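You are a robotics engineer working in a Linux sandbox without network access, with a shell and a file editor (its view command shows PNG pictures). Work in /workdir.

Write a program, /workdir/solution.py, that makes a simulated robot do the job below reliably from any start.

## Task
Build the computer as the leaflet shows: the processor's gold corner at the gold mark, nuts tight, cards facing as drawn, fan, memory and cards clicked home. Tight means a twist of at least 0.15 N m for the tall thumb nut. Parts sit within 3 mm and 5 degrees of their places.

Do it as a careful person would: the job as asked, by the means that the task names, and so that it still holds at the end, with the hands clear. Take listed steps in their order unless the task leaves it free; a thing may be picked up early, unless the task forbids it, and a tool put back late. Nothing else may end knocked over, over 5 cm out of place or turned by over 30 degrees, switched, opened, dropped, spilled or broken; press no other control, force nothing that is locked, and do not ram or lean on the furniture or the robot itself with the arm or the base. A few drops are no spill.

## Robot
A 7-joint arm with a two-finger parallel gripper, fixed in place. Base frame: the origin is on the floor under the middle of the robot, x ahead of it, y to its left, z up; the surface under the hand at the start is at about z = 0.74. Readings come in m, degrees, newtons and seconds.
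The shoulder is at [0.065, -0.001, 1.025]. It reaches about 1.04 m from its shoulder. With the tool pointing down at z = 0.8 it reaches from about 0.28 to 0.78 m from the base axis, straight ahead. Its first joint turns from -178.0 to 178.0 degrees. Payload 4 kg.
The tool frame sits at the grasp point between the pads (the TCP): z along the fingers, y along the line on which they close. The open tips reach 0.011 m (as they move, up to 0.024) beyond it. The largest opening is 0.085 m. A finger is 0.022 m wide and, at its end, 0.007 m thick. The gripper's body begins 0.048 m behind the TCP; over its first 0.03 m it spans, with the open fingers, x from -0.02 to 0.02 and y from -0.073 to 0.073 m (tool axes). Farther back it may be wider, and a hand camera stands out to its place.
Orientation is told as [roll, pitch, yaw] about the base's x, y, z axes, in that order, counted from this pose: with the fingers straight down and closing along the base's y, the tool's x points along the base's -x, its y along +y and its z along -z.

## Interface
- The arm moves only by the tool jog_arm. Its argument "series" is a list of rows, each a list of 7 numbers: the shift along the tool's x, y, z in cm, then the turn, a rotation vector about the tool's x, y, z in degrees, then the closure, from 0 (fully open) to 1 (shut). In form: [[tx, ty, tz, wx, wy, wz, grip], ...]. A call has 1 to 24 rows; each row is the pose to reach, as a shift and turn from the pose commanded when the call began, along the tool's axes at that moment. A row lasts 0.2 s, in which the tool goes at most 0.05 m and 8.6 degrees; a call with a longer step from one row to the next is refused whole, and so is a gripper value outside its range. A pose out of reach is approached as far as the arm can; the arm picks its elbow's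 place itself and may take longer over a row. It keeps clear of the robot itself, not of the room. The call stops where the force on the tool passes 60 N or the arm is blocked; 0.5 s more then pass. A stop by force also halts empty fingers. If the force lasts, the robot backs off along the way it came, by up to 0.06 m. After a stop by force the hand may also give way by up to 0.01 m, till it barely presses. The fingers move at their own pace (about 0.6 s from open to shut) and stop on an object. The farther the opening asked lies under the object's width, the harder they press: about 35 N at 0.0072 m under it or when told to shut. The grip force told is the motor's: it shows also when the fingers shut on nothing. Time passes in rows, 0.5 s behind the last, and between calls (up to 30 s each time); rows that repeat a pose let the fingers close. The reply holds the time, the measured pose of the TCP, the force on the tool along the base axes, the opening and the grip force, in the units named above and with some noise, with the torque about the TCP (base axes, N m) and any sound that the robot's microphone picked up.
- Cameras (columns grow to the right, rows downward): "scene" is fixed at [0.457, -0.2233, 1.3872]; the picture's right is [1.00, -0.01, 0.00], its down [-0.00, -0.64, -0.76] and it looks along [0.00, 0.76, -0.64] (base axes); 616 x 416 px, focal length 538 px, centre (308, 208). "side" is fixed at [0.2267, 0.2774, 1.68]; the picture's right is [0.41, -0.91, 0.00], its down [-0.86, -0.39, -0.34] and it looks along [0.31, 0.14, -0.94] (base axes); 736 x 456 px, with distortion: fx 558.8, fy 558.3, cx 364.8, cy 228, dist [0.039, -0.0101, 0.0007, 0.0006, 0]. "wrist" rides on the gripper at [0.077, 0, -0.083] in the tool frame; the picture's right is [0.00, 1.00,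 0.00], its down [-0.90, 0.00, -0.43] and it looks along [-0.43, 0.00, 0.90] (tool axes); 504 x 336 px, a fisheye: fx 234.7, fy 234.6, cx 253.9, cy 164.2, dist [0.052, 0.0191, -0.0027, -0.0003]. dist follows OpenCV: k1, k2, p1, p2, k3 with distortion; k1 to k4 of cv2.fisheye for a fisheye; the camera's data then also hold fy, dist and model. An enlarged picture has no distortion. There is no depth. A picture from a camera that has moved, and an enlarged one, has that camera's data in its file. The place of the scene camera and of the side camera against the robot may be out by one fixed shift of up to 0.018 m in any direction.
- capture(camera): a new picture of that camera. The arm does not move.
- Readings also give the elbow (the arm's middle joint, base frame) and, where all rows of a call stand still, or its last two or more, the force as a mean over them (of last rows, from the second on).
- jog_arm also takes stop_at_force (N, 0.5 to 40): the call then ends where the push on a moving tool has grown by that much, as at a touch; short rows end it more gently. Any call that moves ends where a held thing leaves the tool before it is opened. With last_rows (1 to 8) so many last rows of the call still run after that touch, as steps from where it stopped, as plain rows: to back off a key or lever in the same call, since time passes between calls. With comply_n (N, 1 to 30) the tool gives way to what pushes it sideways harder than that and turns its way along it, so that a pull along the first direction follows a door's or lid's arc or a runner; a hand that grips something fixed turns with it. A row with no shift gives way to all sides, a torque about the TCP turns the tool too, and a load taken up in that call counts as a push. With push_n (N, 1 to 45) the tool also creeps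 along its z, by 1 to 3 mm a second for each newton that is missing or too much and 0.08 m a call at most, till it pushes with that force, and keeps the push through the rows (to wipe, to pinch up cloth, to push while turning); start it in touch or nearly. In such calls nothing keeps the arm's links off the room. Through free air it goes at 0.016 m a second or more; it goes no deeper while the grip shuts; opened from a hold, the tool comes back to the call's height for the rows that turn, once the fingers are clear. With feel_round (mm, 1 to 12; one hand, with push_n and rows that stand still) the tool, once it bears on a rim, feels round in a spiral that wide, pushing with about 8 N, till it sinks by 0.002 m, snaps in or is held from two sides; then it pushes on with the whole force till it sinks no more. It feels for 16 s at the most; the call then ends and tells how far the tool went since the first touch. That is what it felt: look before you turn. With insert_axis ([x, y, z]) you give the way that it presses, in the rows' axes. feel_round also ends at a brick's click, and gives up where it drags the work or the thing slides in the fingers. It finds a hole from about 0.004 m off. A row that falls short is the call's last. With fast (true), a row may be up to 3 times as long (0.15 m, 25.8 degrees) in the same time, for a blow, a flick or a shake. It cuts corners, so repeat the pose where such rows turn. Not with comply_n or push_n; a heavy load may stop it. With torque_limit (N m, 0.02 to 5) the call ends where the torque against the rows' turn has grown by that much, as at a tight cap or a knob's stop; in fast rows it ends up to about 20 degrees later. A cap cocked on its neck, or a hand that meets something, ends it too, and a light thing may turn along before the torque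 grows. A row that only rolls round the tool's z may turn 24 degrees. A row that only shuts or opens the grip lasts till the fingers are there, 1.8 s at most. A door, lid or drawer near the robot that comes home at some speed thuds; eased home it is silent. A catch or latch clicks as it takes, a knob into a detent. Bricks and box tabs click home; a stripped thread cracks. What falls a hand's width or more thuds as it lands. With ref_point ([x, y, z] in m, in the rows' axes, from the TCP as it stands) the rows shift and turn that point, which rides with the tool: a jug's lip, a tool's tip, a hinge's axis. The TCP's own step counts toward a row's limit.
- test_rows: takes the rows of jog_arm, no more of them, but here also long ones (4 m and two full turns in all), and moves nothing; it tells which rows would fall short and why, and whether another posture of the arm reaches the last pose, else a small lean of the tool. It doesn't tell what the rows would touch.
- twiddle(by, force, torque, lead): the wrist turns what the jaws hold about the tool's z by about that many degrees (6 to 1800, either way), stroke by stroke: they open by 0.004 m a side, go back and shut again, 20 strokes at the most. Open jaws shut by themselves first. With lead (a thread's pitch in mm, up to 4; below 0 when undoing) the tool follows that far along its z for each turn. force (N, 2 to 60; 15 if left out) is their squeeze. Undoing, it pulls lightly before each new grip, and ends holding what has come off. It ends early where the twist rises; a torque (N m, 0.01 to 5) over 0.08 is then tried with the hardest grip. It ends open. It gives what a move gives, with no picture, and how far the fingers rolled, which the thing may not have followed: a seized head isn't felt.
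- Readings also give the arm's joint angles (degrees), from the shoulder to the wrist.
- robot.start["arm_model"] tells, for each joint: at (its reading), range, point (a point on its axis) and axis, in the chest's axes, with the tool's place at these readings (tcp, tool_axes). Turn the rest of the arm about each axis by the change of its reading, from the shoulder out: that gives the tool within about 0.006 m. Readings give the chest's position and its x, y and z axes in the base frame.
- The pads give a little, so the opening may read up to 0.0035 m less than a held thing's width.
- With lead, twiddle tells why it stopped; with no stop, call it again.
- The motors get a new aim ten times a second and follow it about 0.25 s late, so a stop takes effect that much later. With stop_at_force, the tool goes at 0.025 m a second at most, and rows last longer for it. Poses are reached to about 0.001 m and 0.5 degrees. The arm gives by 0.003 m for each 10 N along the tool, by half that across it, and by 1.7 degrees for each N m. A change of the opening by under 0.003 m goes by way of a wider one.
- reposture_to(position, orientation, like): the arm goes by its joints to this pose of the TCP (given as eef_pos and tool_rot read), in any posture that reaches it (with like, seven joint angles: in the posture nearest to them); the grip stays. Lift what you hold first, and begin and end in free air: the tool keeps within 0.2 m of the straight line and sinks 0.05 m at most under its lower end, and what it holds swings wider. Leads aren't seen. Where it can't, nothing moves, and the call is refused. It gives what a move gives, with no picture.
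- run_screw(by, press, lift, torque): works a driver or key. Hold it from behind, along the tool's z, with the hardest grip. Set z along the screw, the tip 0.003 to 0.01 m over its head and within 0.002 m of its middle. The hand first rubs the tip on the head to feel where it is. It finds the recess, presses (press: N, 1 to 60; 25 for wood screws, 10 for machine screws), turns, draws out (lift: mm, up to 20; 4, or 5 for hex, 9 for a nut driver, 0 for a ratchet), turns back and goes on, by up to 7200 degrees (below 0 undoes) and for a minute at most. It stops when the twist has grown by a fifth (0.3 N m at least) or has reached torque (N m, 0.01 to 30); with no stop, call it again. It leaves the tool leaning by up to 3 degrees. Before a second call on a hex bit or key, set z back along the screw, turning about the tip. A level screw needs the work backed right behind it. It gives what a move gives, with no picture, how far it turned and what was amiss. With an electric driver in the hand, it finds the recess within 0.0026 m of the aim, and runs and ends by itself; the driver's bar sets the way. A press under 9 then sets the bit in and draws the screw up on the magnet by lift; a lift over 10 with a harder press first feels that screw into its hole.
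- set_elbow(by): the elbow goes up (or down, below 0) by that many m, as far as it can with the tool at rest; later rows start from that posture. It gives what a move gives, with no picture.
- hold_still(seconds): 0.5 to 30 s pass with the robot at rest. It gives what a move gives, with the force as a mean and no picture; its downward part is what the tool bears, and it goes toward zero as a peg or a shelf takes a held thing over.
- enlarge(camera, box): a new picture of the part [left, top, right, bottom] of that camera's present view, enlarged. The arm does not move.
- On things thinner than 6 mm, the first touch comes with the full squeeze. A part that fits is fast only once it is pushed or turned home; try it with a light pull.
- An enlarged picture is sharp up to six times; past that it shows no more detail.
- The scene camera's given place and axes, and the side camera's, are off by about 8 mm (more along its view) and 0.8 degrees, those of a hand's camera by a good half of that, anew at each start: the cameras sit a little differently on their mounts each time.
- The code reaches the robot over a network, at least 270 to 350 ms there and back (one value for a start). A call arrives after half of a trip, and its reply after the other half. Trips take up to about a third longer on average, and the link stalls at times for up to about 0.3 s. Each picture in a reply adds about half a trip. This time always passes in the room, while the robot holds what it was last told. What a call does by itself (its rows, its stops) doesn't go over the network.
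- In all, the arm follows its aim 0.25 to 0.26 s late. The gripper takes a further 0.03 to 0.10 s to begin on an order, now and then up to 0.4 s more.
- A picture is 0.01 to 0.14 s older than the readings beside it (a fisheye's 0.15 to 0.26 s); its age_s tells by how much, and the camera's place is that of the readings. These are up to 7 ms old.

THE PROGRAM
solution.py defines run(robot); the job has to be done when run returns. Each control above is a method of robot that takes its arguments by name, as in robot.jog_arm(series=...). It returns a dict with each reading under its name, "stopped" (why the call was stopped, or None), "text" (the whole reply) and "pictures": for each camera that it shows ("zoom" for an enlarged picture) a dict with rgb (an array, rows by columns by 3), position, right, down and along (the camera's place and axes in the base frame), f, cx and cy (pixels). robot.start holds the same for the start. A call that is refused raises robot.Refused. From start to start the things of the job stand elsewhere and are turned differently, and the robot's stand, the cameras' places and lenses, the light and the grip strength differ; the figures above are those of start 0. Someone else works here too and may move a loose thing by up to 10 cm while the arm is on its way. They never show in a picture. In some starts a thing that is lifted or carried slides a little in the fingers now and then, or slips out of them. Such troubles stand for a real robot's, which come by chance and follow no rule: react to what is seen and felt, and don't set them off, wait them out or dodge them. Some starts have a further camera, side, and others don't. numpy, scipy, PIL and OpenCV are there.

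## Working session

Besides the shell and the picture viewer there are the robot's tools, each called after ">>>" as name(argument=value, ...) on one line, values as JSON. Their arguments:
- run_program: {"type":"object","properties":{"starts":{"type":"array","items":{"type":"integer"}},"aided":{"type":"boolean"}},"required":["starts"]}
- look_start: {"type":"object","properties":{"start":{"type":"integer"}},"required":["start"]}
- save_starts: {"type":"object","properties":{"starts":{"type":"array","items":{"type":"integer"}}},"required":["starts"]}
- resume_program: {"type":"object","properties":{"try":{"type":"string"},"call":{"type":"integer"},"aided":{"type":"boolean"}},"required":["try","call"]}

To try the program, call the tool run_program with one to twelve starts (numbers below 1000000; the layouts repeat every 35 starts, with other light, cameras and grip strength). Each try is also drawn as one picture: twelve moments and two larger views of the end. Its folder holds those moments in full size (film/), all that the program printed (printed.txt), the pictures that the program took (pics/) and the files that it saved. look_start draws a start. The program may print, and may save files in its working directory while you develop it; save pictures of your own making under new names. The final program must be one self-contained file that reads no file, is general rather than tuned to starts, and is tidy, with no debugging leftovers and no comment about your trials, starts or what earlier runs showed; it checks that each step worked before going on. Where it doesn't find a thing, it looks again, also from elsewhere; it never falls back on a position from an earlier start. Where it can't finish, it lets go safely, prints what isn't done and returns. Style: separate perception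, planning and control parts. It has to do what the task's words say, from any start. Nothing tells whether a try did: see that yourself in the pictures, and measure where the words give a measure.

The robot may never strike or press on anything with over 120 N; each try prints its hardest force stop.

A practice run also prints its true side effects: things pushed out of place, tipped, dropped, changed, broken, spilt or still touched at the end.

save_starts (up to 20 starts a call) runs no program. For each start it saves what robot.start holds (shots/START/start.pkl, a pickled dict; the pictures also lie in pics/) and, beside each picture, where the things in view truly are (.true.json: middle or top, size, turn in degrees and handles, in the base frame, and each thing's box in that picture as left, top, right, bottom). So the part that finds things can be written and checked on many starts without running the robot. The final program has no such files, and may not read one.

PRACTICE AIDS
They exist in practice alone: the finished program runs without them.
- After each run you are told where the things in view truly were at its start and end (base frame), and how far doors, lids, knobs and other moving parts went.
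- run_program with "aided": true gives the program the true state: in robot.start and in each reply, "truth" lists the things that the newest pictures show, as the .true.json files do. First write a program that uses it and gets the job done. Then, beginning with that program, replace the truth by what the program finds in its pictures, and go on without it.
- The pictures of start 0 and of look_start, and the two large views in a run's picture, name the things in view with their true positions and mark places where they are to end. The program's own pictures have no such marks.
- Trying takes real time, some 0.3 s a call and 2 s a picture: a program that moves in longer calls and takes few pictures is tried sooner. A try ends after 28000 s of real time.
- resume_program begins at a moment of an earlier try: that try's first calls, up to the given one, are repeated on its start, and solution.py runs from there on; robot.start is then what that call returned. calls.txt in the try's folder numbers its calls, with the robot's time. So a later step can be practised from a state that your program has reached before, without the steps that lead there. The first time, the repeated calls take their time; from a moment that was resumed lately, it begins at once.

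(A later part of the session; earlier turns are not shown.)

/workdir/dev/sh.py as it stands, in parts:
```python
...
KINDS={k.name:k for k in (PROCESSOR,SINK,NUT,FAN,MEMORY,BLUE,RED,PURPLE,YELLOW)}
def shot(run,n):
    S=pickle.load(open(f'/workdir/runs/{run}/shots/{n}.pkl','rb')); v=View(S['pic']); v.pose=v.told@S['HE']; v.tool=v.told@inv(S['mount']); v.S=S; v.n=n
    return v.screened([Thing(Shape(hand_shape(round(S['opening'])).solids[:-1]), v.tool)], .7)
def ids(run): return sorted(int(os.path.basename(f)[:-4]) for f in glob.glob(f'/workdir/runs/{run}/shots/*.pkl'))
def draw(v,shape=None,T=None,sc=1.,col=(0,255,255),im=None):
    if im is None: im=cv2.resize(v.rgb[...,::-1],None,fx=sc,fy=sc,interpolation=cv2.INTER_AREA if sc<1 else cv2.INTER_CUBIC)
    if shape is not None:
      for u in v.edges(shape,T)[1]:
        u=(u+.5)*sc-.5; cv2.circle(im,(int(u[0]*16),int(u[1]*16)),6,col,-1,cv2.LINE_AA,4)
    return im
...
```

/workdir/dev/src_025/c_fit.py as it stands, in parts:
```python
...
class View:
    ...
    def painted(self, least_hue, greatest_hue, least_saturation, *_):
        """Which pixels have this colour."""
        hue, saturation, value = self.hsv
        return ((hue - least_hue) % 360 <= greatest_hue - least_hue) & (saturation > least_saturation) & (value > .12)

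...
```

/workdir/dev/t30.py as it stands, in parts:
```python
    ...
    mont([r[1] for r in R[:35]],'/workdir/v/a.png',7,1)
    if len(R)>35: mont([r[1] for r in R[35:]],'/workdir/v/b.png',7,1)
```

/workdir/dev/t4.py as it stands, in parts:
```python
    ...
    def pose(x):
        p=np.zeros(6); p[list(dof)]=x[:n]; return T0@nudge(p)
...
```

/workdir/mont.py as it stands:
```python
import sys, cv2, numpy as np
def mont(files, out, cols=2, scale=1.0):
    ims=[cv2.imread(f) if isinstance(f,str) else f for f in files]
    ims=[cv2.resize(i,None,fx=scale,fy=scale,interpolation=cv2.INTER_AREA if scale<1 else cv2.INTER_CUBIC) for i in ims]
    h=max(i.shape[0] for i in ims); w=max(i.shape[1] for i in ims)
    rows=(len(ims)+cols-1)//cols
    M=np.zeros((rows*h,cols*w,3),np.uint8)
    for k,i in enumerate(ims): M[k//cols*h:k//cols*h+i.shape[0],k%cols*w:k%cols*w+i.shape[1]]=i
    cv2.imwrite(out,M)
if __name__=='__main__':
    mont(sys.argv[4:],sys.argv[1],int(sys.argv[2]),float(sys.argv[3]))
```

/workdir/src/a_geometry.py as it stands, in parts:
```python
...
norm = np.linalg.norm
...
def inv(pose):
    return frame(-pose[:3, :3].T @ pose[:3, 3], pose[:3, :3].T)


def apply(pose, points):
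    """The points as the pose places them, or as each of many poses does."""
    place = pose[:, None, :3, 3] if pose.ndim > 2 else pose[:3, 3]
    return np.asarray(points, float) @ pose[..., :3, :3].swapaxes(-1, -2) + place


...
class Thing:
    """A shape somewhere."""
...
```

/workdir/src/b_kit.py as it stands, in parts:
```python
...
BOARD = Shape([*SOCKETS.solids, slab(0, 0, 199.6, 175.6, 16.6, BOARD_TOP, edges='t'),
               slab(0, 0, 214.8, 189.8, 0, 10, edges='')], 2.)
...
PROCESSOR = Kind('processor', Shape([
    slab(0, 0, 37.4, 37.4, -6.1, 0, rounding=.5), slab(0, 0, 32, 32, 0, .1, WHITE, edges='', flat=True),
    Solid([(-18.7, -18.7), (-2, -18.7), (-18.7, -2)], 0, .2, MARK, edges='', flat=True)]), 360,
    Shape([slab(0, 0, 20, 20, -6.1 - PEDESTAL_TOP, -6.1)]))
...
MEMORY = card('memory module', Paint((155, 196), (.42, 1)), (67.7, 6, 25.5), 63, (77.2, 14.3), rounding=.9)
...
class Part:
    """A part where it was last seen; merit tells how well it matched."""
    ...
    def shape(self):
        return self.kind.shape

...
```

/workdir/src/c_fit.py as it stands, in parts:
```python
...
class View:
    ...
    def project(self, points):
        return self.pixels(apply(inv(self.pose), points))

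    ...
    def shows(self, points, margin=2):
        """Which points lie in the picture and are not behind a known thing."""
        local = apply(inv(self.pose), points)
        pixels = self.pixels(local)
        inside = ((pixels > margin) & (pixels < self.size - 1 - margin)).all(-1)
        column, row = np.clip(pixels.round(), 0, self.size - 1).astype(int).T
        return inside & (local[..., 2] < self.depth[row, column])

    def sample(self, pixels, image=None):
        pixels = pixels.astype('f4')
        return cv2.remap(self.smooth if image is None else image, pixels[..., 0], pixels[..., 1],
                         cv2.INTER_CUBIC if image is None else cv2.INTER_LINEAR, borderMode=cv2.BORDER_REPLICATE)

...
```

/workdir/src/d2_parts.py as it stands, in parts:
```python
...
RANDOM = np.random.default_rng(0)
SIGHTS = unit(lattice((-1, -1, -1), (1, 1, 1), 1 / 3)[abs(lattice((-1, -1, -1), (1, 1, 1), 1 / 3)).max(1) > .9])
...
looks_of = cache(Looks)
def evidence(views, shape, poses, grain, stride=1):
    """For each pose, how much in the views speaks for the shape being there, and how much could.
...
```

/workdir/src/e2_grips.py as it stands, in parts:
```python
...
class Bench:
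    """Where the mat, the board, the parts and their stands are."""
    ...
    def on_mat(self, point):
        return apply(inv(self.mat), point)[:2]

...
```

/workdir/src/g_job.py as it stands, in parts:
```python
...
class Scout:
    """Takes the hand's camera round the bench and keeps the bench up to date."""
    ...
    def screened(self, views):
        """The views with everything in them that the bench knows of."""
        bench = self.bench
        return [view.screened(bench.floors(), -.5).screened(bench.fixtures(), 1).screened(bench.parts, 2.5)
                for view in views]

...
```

```bash
cd /workdir && cut -c1-190 runs/026_start3/log.txt | head -90; for s in 1 2; do echo "--- $s"; tail -5 runs/026_start$s/log.txt | cut -c1-200; tail -8 runs/026_start$s/printed.txt; tail -2 runs/026_start$s/calls.txt | cut -c1-200; ls runs/026_start$s; done
```

```text
[16 26s] calibrated [418.8 395.5 750.7   0.    0.  -45.5] [ 1.6  0.3  0.4  0.   0.2 -0.1] 0.99
[46 89s] survey processor [ -74.9 -149.9] 0.63 0.00
[46 89s] survey heat sink [-200.2 -134.8] 0.61 0.00
[46 89s] survey fan [  14.8 -153. ] 0.45 0.00
[46 89s] survey memory module [144.6  64.9] 0.41 0.00
[46 89s] survey memory module [181.6  65. ] 0.40 0.00
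[46 89s] survey memory module [218.8  64.9] 0.44 0.00
[46 89s] survey memory module [255.8  64.8] 0.60 0.00
[46 89s] survey red graphics card [195.9 -28.6] 0.73 0.00
[46 89s] survey blue flash drive [ 219.9 -150.1] 0.61 0.00
[46 89s] survey yellow sound card [186.9 -88. ] 0.50 0.00
[46 89s] survey purple radio card [ 134.9 -152. ] 0.50 0.00
[46 89s] survey thumb nut [-202.1  -34.9] 0.59 0.00
[46 89s] survey thumb nut [-272.3   13.1] 0.56 0.00
[46 89s] survey thumb nut [-217.9   46.2] 0.49 0.00
[46 89s] survey thumb nut [-378.2  -80.9] 0.34 80.62
[46 89s] == processor
[52 131s] measure processor 0.83 [-0.1 -0.1  0.6] 0.39 10.55
[52 131s]   true off [-0.7 -0.2 -0.2] tilt 0.00 0
[52 131s] plan 1 lean 0.00 0.00 to [ 0. 32.] 0.00 area 65.00
[55 140s] hover [-0.1 -0.5  0. ] 0.74 0.79
[57 144s] grip [ 0.2  0.3  0.1 -0.3  0.  -0. ] [ 0.4  0.2  0.  -0.3  0.1 -0. ] 37.60 33.10 [ 0.1  0.  -0.1]
[62 153s]   in hand proces [-0.1 -0.1 -0.2] tilt 1 0.30
[62 153s] board [ 0.1  0.2 -0.1] 1.00
[64 160s] tap [0 0] [-0.2 -0.9  1.2 -0.4 -0.   0.2] [-1.  -0.6  1.7]
[67 167s] tap [1.4 0. ] [ 1.   0.2  1.3  0.1  0.1 -0.2] [ 0.8 -0.3 -0.2]
[70 174s] tap [0.7 1.2] [ 1.1  0.5  1.   0.1  0.1 -0.2] [-1.1  0.3  1.6]
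[73 180s] tap [-0.7  1.2] [-0.4  0.6  1.4 -0.3 -0.3  0.3] [ 0.  -0.4 -0.1]
[76 187s] tap [-1.4  0. ] [-1.7  0.3  1.3  0.1  0.1 -0.2] [ 0.6  1.1 -0.2]
[79 194s] tap [-0.7 -1.2] [-0.3 -1.   0.8  0.2  0.1  0.3] [0.  0.9 0.9]
[88 212s] board [-0.1 -0.1  0. ] 0.98
[88 212s] confirm processor [-0.1 -0.4  2.5] 7.28 0.83
[88 212s] SETBACK the processor does not show in its place
[96 229s] measure processor 0.84 [ 0.1 -0.2 -0.1] 6.68 22.73
[96 229s]   true off [-0.5  0.6  2.5] tilt 6.68 0
[96 229s] plan 0 lean 1.70 5.00 to [ 0.  32.1] 0.00 area 70.50
[99 235s] hover [-1.3 -0.4  0. ] 0.73 0.69
[101 240s] grip [-0.2  0.   0.9 -0.1 -0.   0. ] [ 0.1  1.2 -3.6 -0.1  0.4  0. ] 0.00 23.50 [1.5 1.4 4.6]
[102 242s] SETBACK the fingers did not close on the processor
[109 257s] board [ 0.1 -0.1  0. ] 1.00
[115 268s] measure processor 0.87 [ 0.4  0.8 -2.1] 0.38 20.64
[115 268s]   true off [-0.1  0.4  0.4] tilt 0.38 0
[115 268s] plan 1 lean 0.38 0.00 to [ 0.1 32. ] 0.00 area 26.00
[118 278s] hover [-0.  0.  0.] 0.81 0.87
[120 282s] grip [ 0.2  0.6 -0.2  0.1 -0.2  0. ] [-0.2  0.9 -0.  -0.1  0.   0. ] 37.60 33.10 [-0.6 -0.6 -0.2]
[125 288s]   in hand proces [ 0.5 -0.1 -0.4] tilt 0 0.32
[125 288s] board [ 0.1  0.1 -0. ] 0.98
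[127 297s] tap [0 0] [ 0.2  0.1  0.1 -0.  -0.1  0.1] [-0.1 -0.7  1.1]
[136 316s] board [-0.2 -0.  -0.1] 0.98
[136 316s] confirm processor [0.2 0.2 2.3] 7.26 0.83
[136 316s] SETBACK the processor does not show in its place
[143 328s] measure processor 0.84 [ 0.1 -0.1 -0. ] 6.62 22.62
[143 328s]   true off [-0.1 -0.2  2.4] tilt 6.62 0
[143 328s] plan 0 lean 3.82 10.00 to [ 0. 32.] 0.00 area 59.50
[147 340s] hover [-0.2 -0.1 -0. ] 0.56 0.82
[149 345s] grip [-0.4  0.5  0.3 -0.   0.1 -0.3] [ 0.5  0.9 -3.2 -0.3 -0.1  0.1] 0.00 26.90 [1.2 1.6 4.1]
[150 347s] SETBACK the fingers did not close on the processor
[158 365s] board [-0.1 -0.1  0.2] 0.99
[164 376s] measure processor 0.87 [ 0.2  0.2 -1.9] 0.19 20.70
[164 376s]   true off [ 0.1 -0.   0.5] tilt 0.19 0
[164 376s] plan 1 lean 0.19 0.00 to [-0.1 31.9] 0.00 area 26.00
[167 385s] hover [0.2 0.4 0. ] 0.99 0.86
[169 390s] grip [ 0.6  0.1 -0.3 -0.1  0.   0. ] [ 0.4 -0.2 -0.2 -0.1  0.   0. ] 37.90 32.40 [ 0.1 -0.   0.2]
[174 397s]   in hand proces [0.5 0.2 0.1] tilt 0 0.12
[174 397s] board [ 0.6  0.2 -0.1] 1.00
[176 404s] tap [0 0] [ 0.4 -0.2 -0.   0.1  0.1 -0. ] [ 0.1 -1.1  0.6]
[185 422s] board [-0.5 -0.1 -0. ] 0.94
[185 422s] confirm processor [0.2 0.1 2.4] 7.13 0.84
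[185 422s] SETBACK the processor does not show in its place
[192 435s] measure processor 0.88 [ 0.  -0.2 -2.3] 0.46 20.52
[192 435s]   true off [-0.2  0.7  0.3] tilt 0.46 0
[192 435s] plan 0 lean 0.46 0.00 to [ 0. 32.] 0.00 area 26.00
[195 442s] hover [-0.3 -0.2 -0. ] 1.00 0.82
[197 446s] grip [ 0.2  0.5  0.5  0.  -0.1  0. ] [ 0.3  0.6  0.2  0.1 -0.1  0. ] 37.70 32.50 [-0.2  0.1  0. ]
[202 453s]   in hand proces [-0.1  0.2 -0.3] tilt 1 0.10
[202 453s] board [0.  0.1 0. ] 1.00
[204 460s] tap [0 0] [ 0.  -0.2  0.3 -0.1 -0.1 -0.1] [-0.1  0.4  0.7]
[213 477s] board [-0.1 -0.2 -0.1] 0.92
[213 477s] confirm processor [ 0.  -0.4  2.2] 6.98 0.83
[213 477s] SETBACK the processor does not show in its place
[220 491s] board [0.  0.1 0.1] 1.00
[226 502s] measure processor 0.88 [ 0.2 -0.1 -2. ] 0.53 20.60
[226 502s]   true off [-0.5  0.4  0.4] tilt 0.53 0
[226 502s] plan 0 lean 0.53 0.00 to [-0.  31.9] 0.00 area 26.00
[229 509s] hover [-0.   0.1  0. ] 0.98 0.86
[231 513s] grip [-0.4 -0.3  0.3  0.3 -0.   0. ] [-0.2 -0.3  0.2  0.3 -0.   0. ] 37.60 32.10 [-0.1  0.   0.1]
[236 520s]   in hand proces [0.9 0.4 0.9] tilt 1 0.24
[236 520s] board [ 0.6  0.1 -0. ] 1.00
[238 528s] tap [0 0] [-0.2  0.1  0.6 -0.2 -0.2  0.3] [-0.5 -0.1 -0.5]
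[247 544s] board [-0.7 -0.2 -0.1] 1.00
--- 1
[70 169s] measure memory module 0.24 [-38.9   0.4  -7.9] 73.01 3.07
[70 169s] seek memory module [147.6  64.3] 0.19 0.00
[76 183s] measure memory module 0.17 [-1.5  2.2 -6.5] 0.31 1.49
[112 254s] seek memory module [145.   65.2] 0.29 1.15
[118 275s] measure memory module 0.21 [-0.1 -0.1  0.7] 0.83 1.93
117 275.1 s jog_arm
118 275.4 s enlarge
calls.txt
film
film.png
log.txt
pics
printed.txt
shots
solution.py
--- 2
[48 98s] survey blue flash drive [ 220.  -149.8] 0.62 0.00
[48 98s] survey yellow sound card [187.  -87.8] 0.49 0.00
[48 98s] survey purple radio card [ 135.1 -151.9] 0.56 0.00
[48 98s] survey thumb nut [-174.8  -45.2] 0.50 0.00
[48 98s] survey thumb nut [-234.9  -45. ] 0.52 0.00
47 97.6 s jog_arm
48 97.9 s enlarge
calls.txt
film
film.png
log.txt
pics
printed.txt
shots
solution.py
```

```bash
cd /workdir && free -m; cat /sys/fs/cgroup/memory.max /sys/fs/cgroup/memory.peak /sys/fs/cgroup/memory.events 2>&1; dmesg 2>/dev/null | tail -3; cut -c1-170 runs/026_start1/log.txt | head -30; cd dev; python -c "
from sh import *
for n in ids('026_start1')[:12]: v=shot('026_start1',n); print(n,v.size,v.focal)"
```

```text
               total        used        free      shared  buff/cache   available
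Mem:            3984         317        3710          13         160        3667
Swap:              0           0           0
cat: /sys/fs/cgroup/memory.max: No such file or directory
cat: /sys/fs/cgroup/memory.peak: No such file or directory
cat: /sys/fs/cgroup/memory.events: No such file or directory
[16 25s] calibrated [484.  336.  750.9   0.    0.  -45. ] [ 2.9 -7.3 -0.9  0.5  0.3 -0.5] 0.97
[46 87s] survey processor [ -75.1 -150.2] 0.63 0.00
[46 87s] survey heat sink [-314.4  -87.3] 0.63 6.80
[46 87s] survey fan [  14.9 -153. ] 0.45 0.00
[46 87s] survey memory module [144.9  65.2] 0.45 0.00
[46 87s] survey memory module [182.   65.2] 0.38 0.00
[46 87s] survey memory module [219.   65.1] 0.42 0.00
[46 87s] survey memory module [255.9  65.1] 0.56 0.00
[46 87s] survey red graphics card [196.  -28.4] 0.71 0.00
[46 87s] survey blue flash drive [ 220. -150.] 0.60 0.00
[46 87s] survey yellow sound card [187.  -87.9] 0.42 0.00
[46 87s] survey purple radio card [ 135. -152.] 0.48 0.00
[46 87s] survey thumb nut [-139.1  -50.2] 0.51 0.00
[46 87s] survey thumb nut [-210.1   -6.2] 0.54 0.00
[46 87s] survey thumb nut [-140.    20.9] 0.53 0.00
[46 87s] survey thumb nut [-196.    84.7] 0.50 0.00
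[46 87s] == memory module
[52 130s] measure memory module 0.19 [-0.1 -0.2 -0. ] 0.61 1.48
[58 143s] seek memory module [144.8  65. ] 0.28 0.16
[64 155s] measure memory module 0.19 [ 0.2 -0.2 -0.7] 0.03 1.48
[64 155s] seek memory module [ 94.  -36.5] 0.24 20.37
[70 169s] measure memory module 0.24 [-38.9   0.4  -7.9] 73.01 3.07
[70 169s] seek memory module [147.6  64.3] 0.19 0.00
[76 183s] measure memory module 0.17 [-1.5  2.2 -6.5] 0.31 1.49
[112 254s] seek memory module [145.   65.2] 0.29 1.15
[118 275s] measure memory module 0.21 [-0.1 -0.1  0.7] 0.83 1.93
4 [504 504] [384.9 384.9]
6 [504 504] [368.7 368.7]
8 [504 504] [334.2 334.2]
10 [504 504] [369. 369.]
12 [504 504] [300.4 300.4]
14 [504 504] [371.1 371.1]
16 [504 504] [310.2 310.2]
18 [504 504] [445.2 445.2]
20 [504 504] [448.5 448.5]
22 [504 504] [447.7 447.7]
24 [504 504] [449.1 449.1]
26 [504 504] [450.8 450.8]
```

```bash
cd /workdir && grep -n "== thumb" runs/026_start0/log.txt; sed -n '/== heat/,$p' runs/026_start0/log.txt | cut -c1-170 | head -70
```

```text
96:[245 553s] == thumb nut
[217 488s] == heat sink
[223 500s] measure heat sink 0.67 [-0.4  0.3  0.3] 9.65 -1.71
[223 500s]   true off [-0.3  0.2 -2.1] tilt 9.65 10
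[223 500s] plan 1 lean 11.60 20.00 to [-0.  32.6] 0.00 area 339.50
[226 508s] hover [-0.2 -0.1 -0. ] 0.96 0.69
[228 515s] grip [ 0.4  0.7  0.1 -0.2  0.2 -0.1] [ 0.4  0.5 -0.5 -0.  -0.3 -0.1] 54.70 34.80 [-0.2 -0.   0.5]
[233 524s]   in hand heat s [ 0.3  0.3 -1.8] tilt 0 0.13
[233 524s] board [-0.3  0.3 -0. ] 0.96
[236 534s] tap [0 0] [ 0.   0.4  0.3  0.  -0.  -0.2] [-0.4  0.4 -0.1]
[245 553s] board [ 0.2 -0.2  0.1] 0.99
[245 553s] confirm heat sink [-0.4  0.4  0.4] 0.48 0.64
[245 553s] == thumb nut
[251 565s] measure thumb nut 0.75 [ 0.1  0.2 -0.3] 0.07 -0.33
[251 565s]   true off [-0.7  0.4  0.4] tilt 0.00 0
[251 565s] plan 3 lean 0.00 0.00 to [-36.1  -3.3] 0.00 area 85.00
[254 573s] hover [-0.3  0.4 -0. ] 0.75 0.71
[256 578s] grip [ 0.5 -0.1 -0.8  0.1  0.1 -0.2] [ 0.4 -0.  -0.7  0.1  0.1  0.3] 21.50 34.50 [0.1 0.  0.2]
[261 587s]   in hand tall t [-0.3  0.3 -0.6] tilt 0 0.14
[261 587s] board [-0.   0.1  0. ] 0.97
[263 592s] tap [0 0] [-0.5  1.2  7.3 -0.1 -0.1 -0.2] [ 0.  -0.1 -0.1]
[266 599s] tap [1.4 0. ] [ 0.2 -0.1  5.  -0.  -0.   0.3] [-0.6 -0.3 -0.9]
[267 660s] twiddle [-0.2 -0.1 14.8] 179.70 900.00 None
[269 731s] twiddle [-0.1 -0.3 11.9] 179.29 910.00 None
[271 780s] twiddle [ 0.7 -0.3 11.9] 179.29 393.00 the twist at the wrist rose to the torque asked for
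[272 782s] SETBACK the arm stopped on its way (stopped in row 5: the force on the tool changed by as much as was asked)
[273 783s]   ease [-4.7 -3.7 -1.2]
[274 784s]   ease [-1.4  0.8  1.4]
[281 800s] measure thumb nut 0.78 [ 0.1  0.3 -0.3] 0.36 -0.32
[281 800s]   true off [-0.1 -0.4  0.4] tilt 0.00 0
[281 800s] plan 4 lean 0.00 0.00 to [-36.1  -3.1] 0.00 area 85.00
[284 808s] hover [-0.2 -0.  -0. ] 0.74 0.85
[286 814s] grip [-2.   0.9 -0.1  0.1  0.3  0.1] [-1.1  0.6 -1.1 -0.1 -0.   0.1] 21.50 34.70 [-0.   0.2  0.6]
[292 824s]   in hand tall t [-0.4 -0.3 -0.3] tilt 1 0.32
[292 824s] board [ 1.4  0.2 -0.3] 0.29
[294 828s] tap [0 0] [ 0.4  0.1 42.8 -0.1 -0.2 -0.1] [0.6 0.  0.9]
[297 834s] tap [1.4 0. ] [ 1.5  0.2 42.9  0.1  0.2  0. ] [-0.4 -0.7  0.6]
[300 840s] tap [0.7 1.2] [ 1.5  1.6 43.  -0.2 -0.1  0. ] [-0.5  0.   0.3]
[303 846s] tap [-0.7  1.2] [-0.8  1.1 42.8 -0.2  0.1  0. ] [-0.1  1.1  0. ]
[306 852s] tap [-1.4  0. ] [-1.7 -0.  42.8 -0.1  0.   0. ] [0.8 0.4 0. ]
[309 858s] tap [-0.7 -1.2] [-0.6 -1.8 42.8  0.1 -0.1  0. ] [ 0.1 -0.1  0.9]
[312 864s] tap [ 0.7 -1.2] [ 0.6 -0.9 43.   0.1 -0.   0. ] [-0.5 -0.2 -0.2]
[315 870s] tap [2.7 0. ] [ 1.9 -0.1 42.9  0.1 -0.   0. ] [ 0.3 -0.1  0.4]
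[318 876s] tap [1.1 2.5] [ 1.4  2.3 42.8  0.1 -0.   0. ] [0.1 0.3 1. ]
[321 883s] tap [-1.8  2. ] [-1.5  1.  42.9 -0.2  0.3  0. ] [ 0.5  0.  -0.3]
[324 889s] tap [-2.6 -0.8] [-2.4 -0.3 42.9  0.2  0.   0. ] [ 0.2 -0.1 -0.2]
[327 896s] tap [-0.4 -2.7] [-0.3 -3.5 42.9 -0.2 -0.3  0. ] [ 0.  -0.1  1.3]
[330 902s] tap [ 2.3 -1.5] [ 2.4 -1.1 42.9  0.1 -0.   0. ] [ 0.7 -0.2  0.6]
[333 908s] tap [2.3 1.5] [ 2.3  1.6 42.8 -0.2  0.3  0. ] [-0.1 -0.1  0.7]
[336 914s] tap [-0.4  2.7] [-1.4  1.3 42.9  0.1 -0.   0. ] [ 0.3 -0.7  0.8]
[339 921s] tap [-2.6  0.8] [-2.4  1.2 43.   0.1 -0.   0. ] [-0.3  0.8 -0.1]
[342 927s] tap [-1.8 -2. ] [-1.6 -2.2 43.   0.1 -0.   0. ] [0.5 1.  0.7]
[345 933s] tap [ 1.1 -2.5] [ 1.1 -3.2 42.9 -0.6  0.   0. ] [-0.4  1.   1.1]
[346 935s] SETBACK the thumb nut does not go into its place
[351 950s] tap [0 0] [ 0.4  0.3 -0.1  0.1 -0.2  0. ] [-0.2  0.1 -0.9]
[360 969s] board [-3.4 -0.3 -0.4] 0.51
[360 969s] board [-11.6  -8.   -0.5] 0.98
[366 982s] measure thumb nut 0.82 [-0.3  0.2 -0.1] 0.15 -0.24
[366 982s]   true off [ 0.2 -0.3  0.4] tilt 0.00 0
[366 982s] plan 5 lean 0.00 0.00 to [-47.8 -10.9] 0.00 area 85.00
[369 988s] hover [-0.1 -0.1 -0. ] 0.73 0.72
[371 993s] grip [-0.6 -0.4 -0.9 -0.1  0.1 -0.1] [-0.5 -0.6 -0.9  0.   0.1 -0.1] 22.10 34.20 [-0.1  0.2  0. ]
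[377 1004s]   in hand tall t [-0.2  0.3 -0.4] tilt 1 0.00
[377 1004s] board [-0.1 -0.1  0. ] 0.96
[379 1008s] tap [0 0] [ 0.3 -0.7 42.6  0.   0.  -0.4] [ 0.7 -0.1  0.5]
[382 1014s] tap [1.4 0. ] [ 0.8  0.7 42.6  0.1 -0.2  0.1] [-0.1  0.2  0.1]
[385 1020s] tap [0.7 1.2] [-0.4  1.4 42.7 -0.2  0.1  0.1] [ 0.4 -0.1  0.1]
[388 1026s] tap [-0.7  1.2] [ 0.3  1.3 42.6  0.2 -0.1  0.1] [0.5 0.5 0.5]
[391 1032s] tap [-1.4  0. ] [-1.6  0.3 42.8 -0.1  0.1 -0.3] [ 0.1  0.  -0.5]
[394 1038s] tap [-0.7 -1.2] [-0.6 -1.4 42.6 -0.1  0.1 -0.3] [-2.  -0.1  0.4]
[397 1044s] tap [ 0.7 -1.2] [ 0.5 -0.8 42.7 -0.1  0.   0.2] [ 1.  -0.6  0.7]
```

```bash
cd /workdir/dev && cat > t35.py <<'E'
from sh import *
def bench_of(S):
    b=Bench(S['mat']); b.board=S['board']; b.parts=[Part(KINDS[k],P,m,s) for k,P,s,m in S['parts']]; b.stands=[Part(KINDS[k],P) for k,P in S['stands']]; return b
def scout_of(b):
    s=Scout.__new__(Scout); s.bench=b; return s
def last3(run,n): return [shot(run,i) for i in [i for i in ids(run) if i<=n][-3:]]
def show(views,shape,pose,sc=.8):
    out=[]
    for v in views:
        im=draw(v,shape,pose,sc); out.append(im)
    return out
if __name__=='__main__':
    ims=[]
    vs=last3('026_start1',52); b=bench_of(vs[0].S); st=min((s for s in b.stands if s.kind is MEMORY),key=lambda s:norm(b.on_mat(s.middle)))
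    vs=scout_of(b).screened(vs); ims+=show(vs,MEMORY.shape,st.pose)
    for v in vs: print(evidence([v],MEMORY.shape,st.pose[None],1.5))
    ims+=[cv2.resize(cv2.cvtColor((255*v.painted(MEMORY.shape.solids[0].paint)).astype('u1'),cv2.COLOR_GRAY2BGR),None,fx=.8,fy=.8) for v in vs]
    vs=last3('026_start3',88); b=bench_of(vs[0].S); p=[p for p in b.parts if p.kind is PROCESSOR][0]; b.parts.remove(p)
    vs=scout_of(b).screened(vs); ims+=show(vs,PROCESSOR.shape,p.pose)
    mont(ims,'/workdir/v/a.png',3,1)
E
python t35.py
```

```text
(array([58.3]), array([320.9]))
(array([68.4]), array([223.3]))
(array([36.9]), array([318.2]))
```

View /workdir/v/a.png

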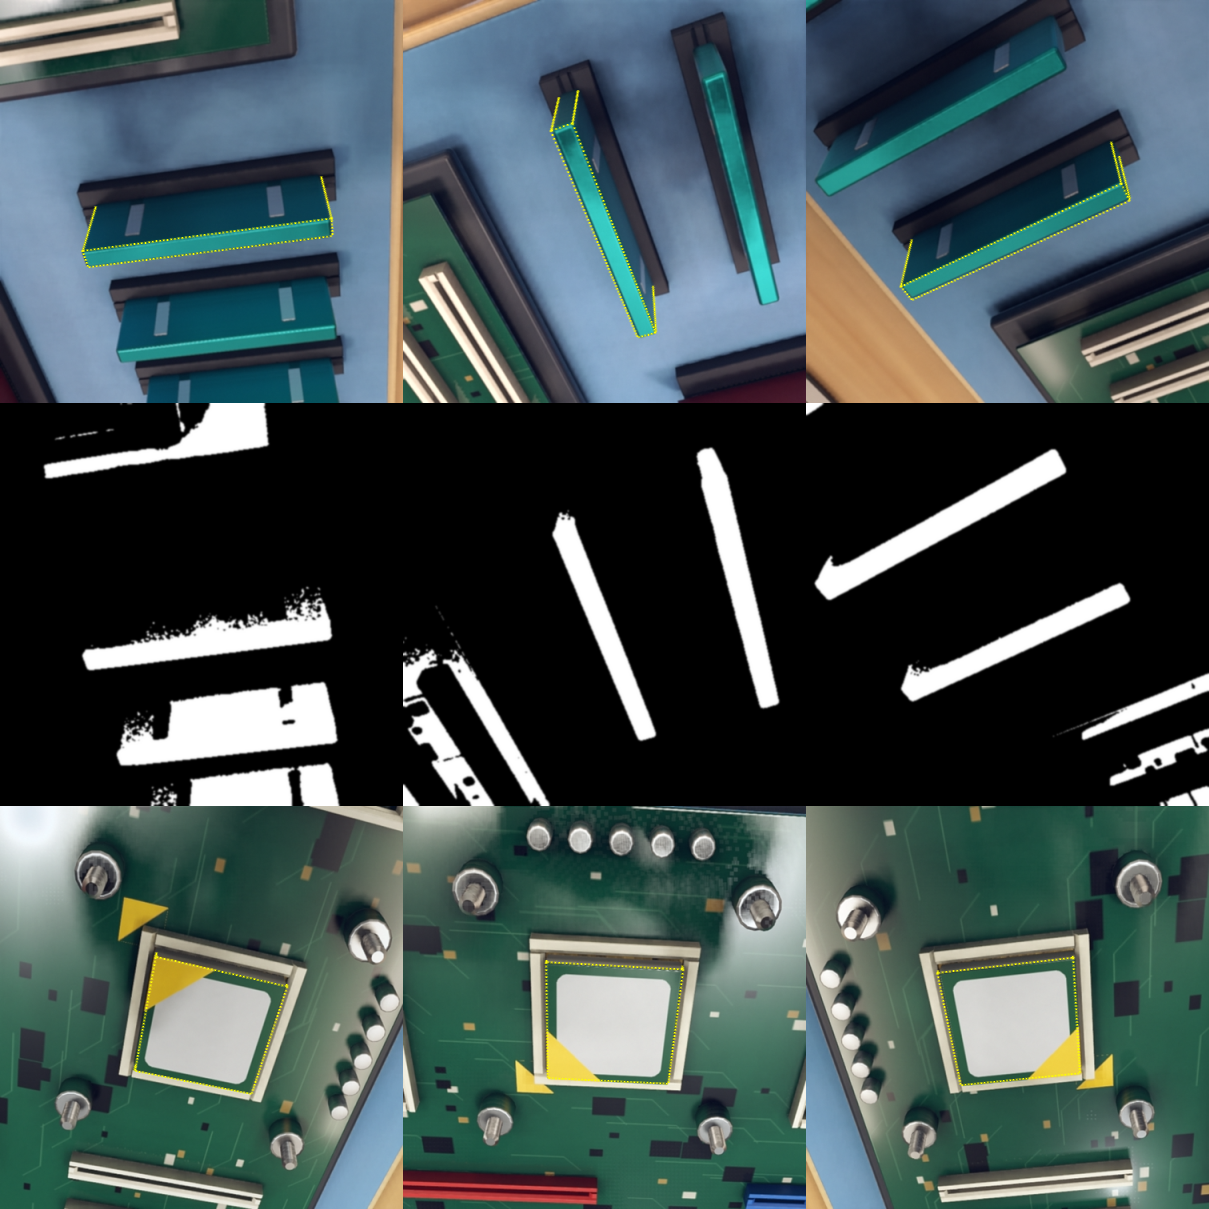

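```bash
cd /workdir/dev && cat > t36.py <<'E'
from t35 import *
def hsv(v,pts):
    return cv2.cvtColor((v.sample(v.project(pts)[None]).clip(0,255)/255).astype('f4'),cv2.COLOR_RGB2HSV)[0]
OUT={}
for run in sorted(os.path.basename(r) for r in glob.glob('/workdir/runs/02[356]_*')):
    I=ids(run)
    if not I: continue
    new=run.startswith('026')
    late=[n for n in I if n>(46 if new else 28)]
    if not late: continue
    S=shot(run,late[0]).S
    if 'parts' not in S: continue
    parts=[Part(KINDS[p[0]],p[1]) for p in S['parts'] if p[0] in KINDS]
    for n in [n for n in I if n<=(46 if new else 28)][7:]:
        v=shot(run,n); v=v.screened(parts+[Thing(p.kind.stand,p.pose) for p in parts if p.kind.stand],-.7)
        for p in parts:
            L=looks_of(p.shape)
            if not L.paints: continue
            k=(apply(inv(p.pose),v.pose[:3,3])-p.shape.middle)@SIGHTS.T; k=k.argmax()
            pts=apply(p.pose,L.spots[k].T); ok=v.shows(pts)
            if ok.sum()<20: continue
            H=hsv(v,pts[ok])
            for j,paint in enumerate(L.paints): OUT.setdefault((p.kind.name[:6],paint.hue,paint.saturation),{}).setdefault(run,[]).append(H[L.paint[k][ok]==j])
        pts=apply(S['board'],RANDOM.uniform((-270,-180,0),(260,110,0),(200,3))); pts=pts[v.screened([Thing(BOARD,S['board'])],3).shows(pts)]
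        if len(pts): OUT.setdefault(('mat',0,0),{}).setdefault(run,[]).append(hsv(v,pts))
pickle.dump(OUT,open('hsv.pkl','wb'))
im=np.zeros((500,1440,3),'u1'); cols={'mat':(255,255,255),'memory':(200,255,0),'blue f':(255,80,0),'red gr':(0,0,255),'purple':(255,0,200),'yellow':(0,255,255),'fan':(0,140,255),'heat s':(80,120,180),'proces':(0,255,0)}
for key,d in OUT.items():
    if key[1]==(0,360): continue
    A=np.concatenate([np.concatenate(x) for x in d.values()])
    if not len(A): continue
    A=A[RANDOM.integers(len(A),size=5000)]
    im[(499-499*A[:,1]).astype(int),((A[:,0]+60)%360*4).astype(int)%1440]=cols[key[0]]
    if key[0]!='mat':
        r=[]
        for x in d.values():
            x=np.concatenate(x); r.append(np.mean(((x[:,0]-key[1][0])%360<=np.ptp(key[1]))&(x[:,1]>=key[2][0])&(x[:,2]>.1)))
        print(key,len(r),(100*np.sort(r)[:8]).round())
for h in range(-60,300,20): cv2.putText(im,str(h%360),((h+60)*4,495),0,.4,(255,255,255))
cv2.imwrite('/workdir/v/a.png',im)
vs=last3('026_start3',88); b=bench_of(vs[0].S); p=[p for p in b.parts if p.kind is PROCESSOR][0]
x,y=np.meshgrid(np.arange(-50,50,.2),np.arange(60,-40,-.2))
mont([v.sample(v.project(apply(p.pose,np.dstack([x,y,0*x])))).clip(0,255).astype('u1')[...,::-1].copy() for v in vs],'/workdir/v/b.png',3,1)
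E
python t36.py 2>&1 | tail -15
```

```text
numpy/_core/fromnumeric.py:3860: RuntimeWarning: Mean of empty slice.
  return _methods._mean(a, axis=axis, dtype=dtype,
numpy/_core/_methods.py:144: RuntimeWarning: invalid value encountered in scalar divide
  ret = ret.dtype.type(ret / rcount)
('heat s', (5, 29), (0.42, 1)) 19 [43. 68. 68. 70. 71. 72. 72. 74.]
('proces', (36, 62), (0.45, 1)) 17 [0. 0. 0. 0. 0. 0. 0. 0.]
('purple', (238, 295), (0.3, 1)) 19 [75. 75. 76. 80. 82. 82. 83. 83.]
('purple', (30, 75), (0.22, 1)) 19 [0. 0. 0. 0. 0. 0. 0. 0.]
('fan', (5, 33), (0.55, 1)) 19 [67. 68. 69. 69. 69. 69. 71. 71.]
('memory', (155, 196), (0.42, 1)) 19 [47. 54. 57. 61. 65. 66. 66. 66.]
('red gr', (-45, 8), (0.3, 1)) 19 [91. 92. 94. 94. 96. 96. 97. 97.]
('red gr', (30, 75), (0.22, 1)) 19 [ 0.  0.  0.  0. nan nan nan nan]
('blue f', (213, 232), (0.45, 1)) 19 [83. 91. 92. 92. 93. 93. 94. 94.]
('yellow', (33, 58), (0.55, 1)) 19 [23. 32. 47. 49. 50. 51. 51. 52.]
('yellow', (30, 75), (0.22, 1)) 19 [0. 0. 0. 0. 0. 0. 0. 0.]
```

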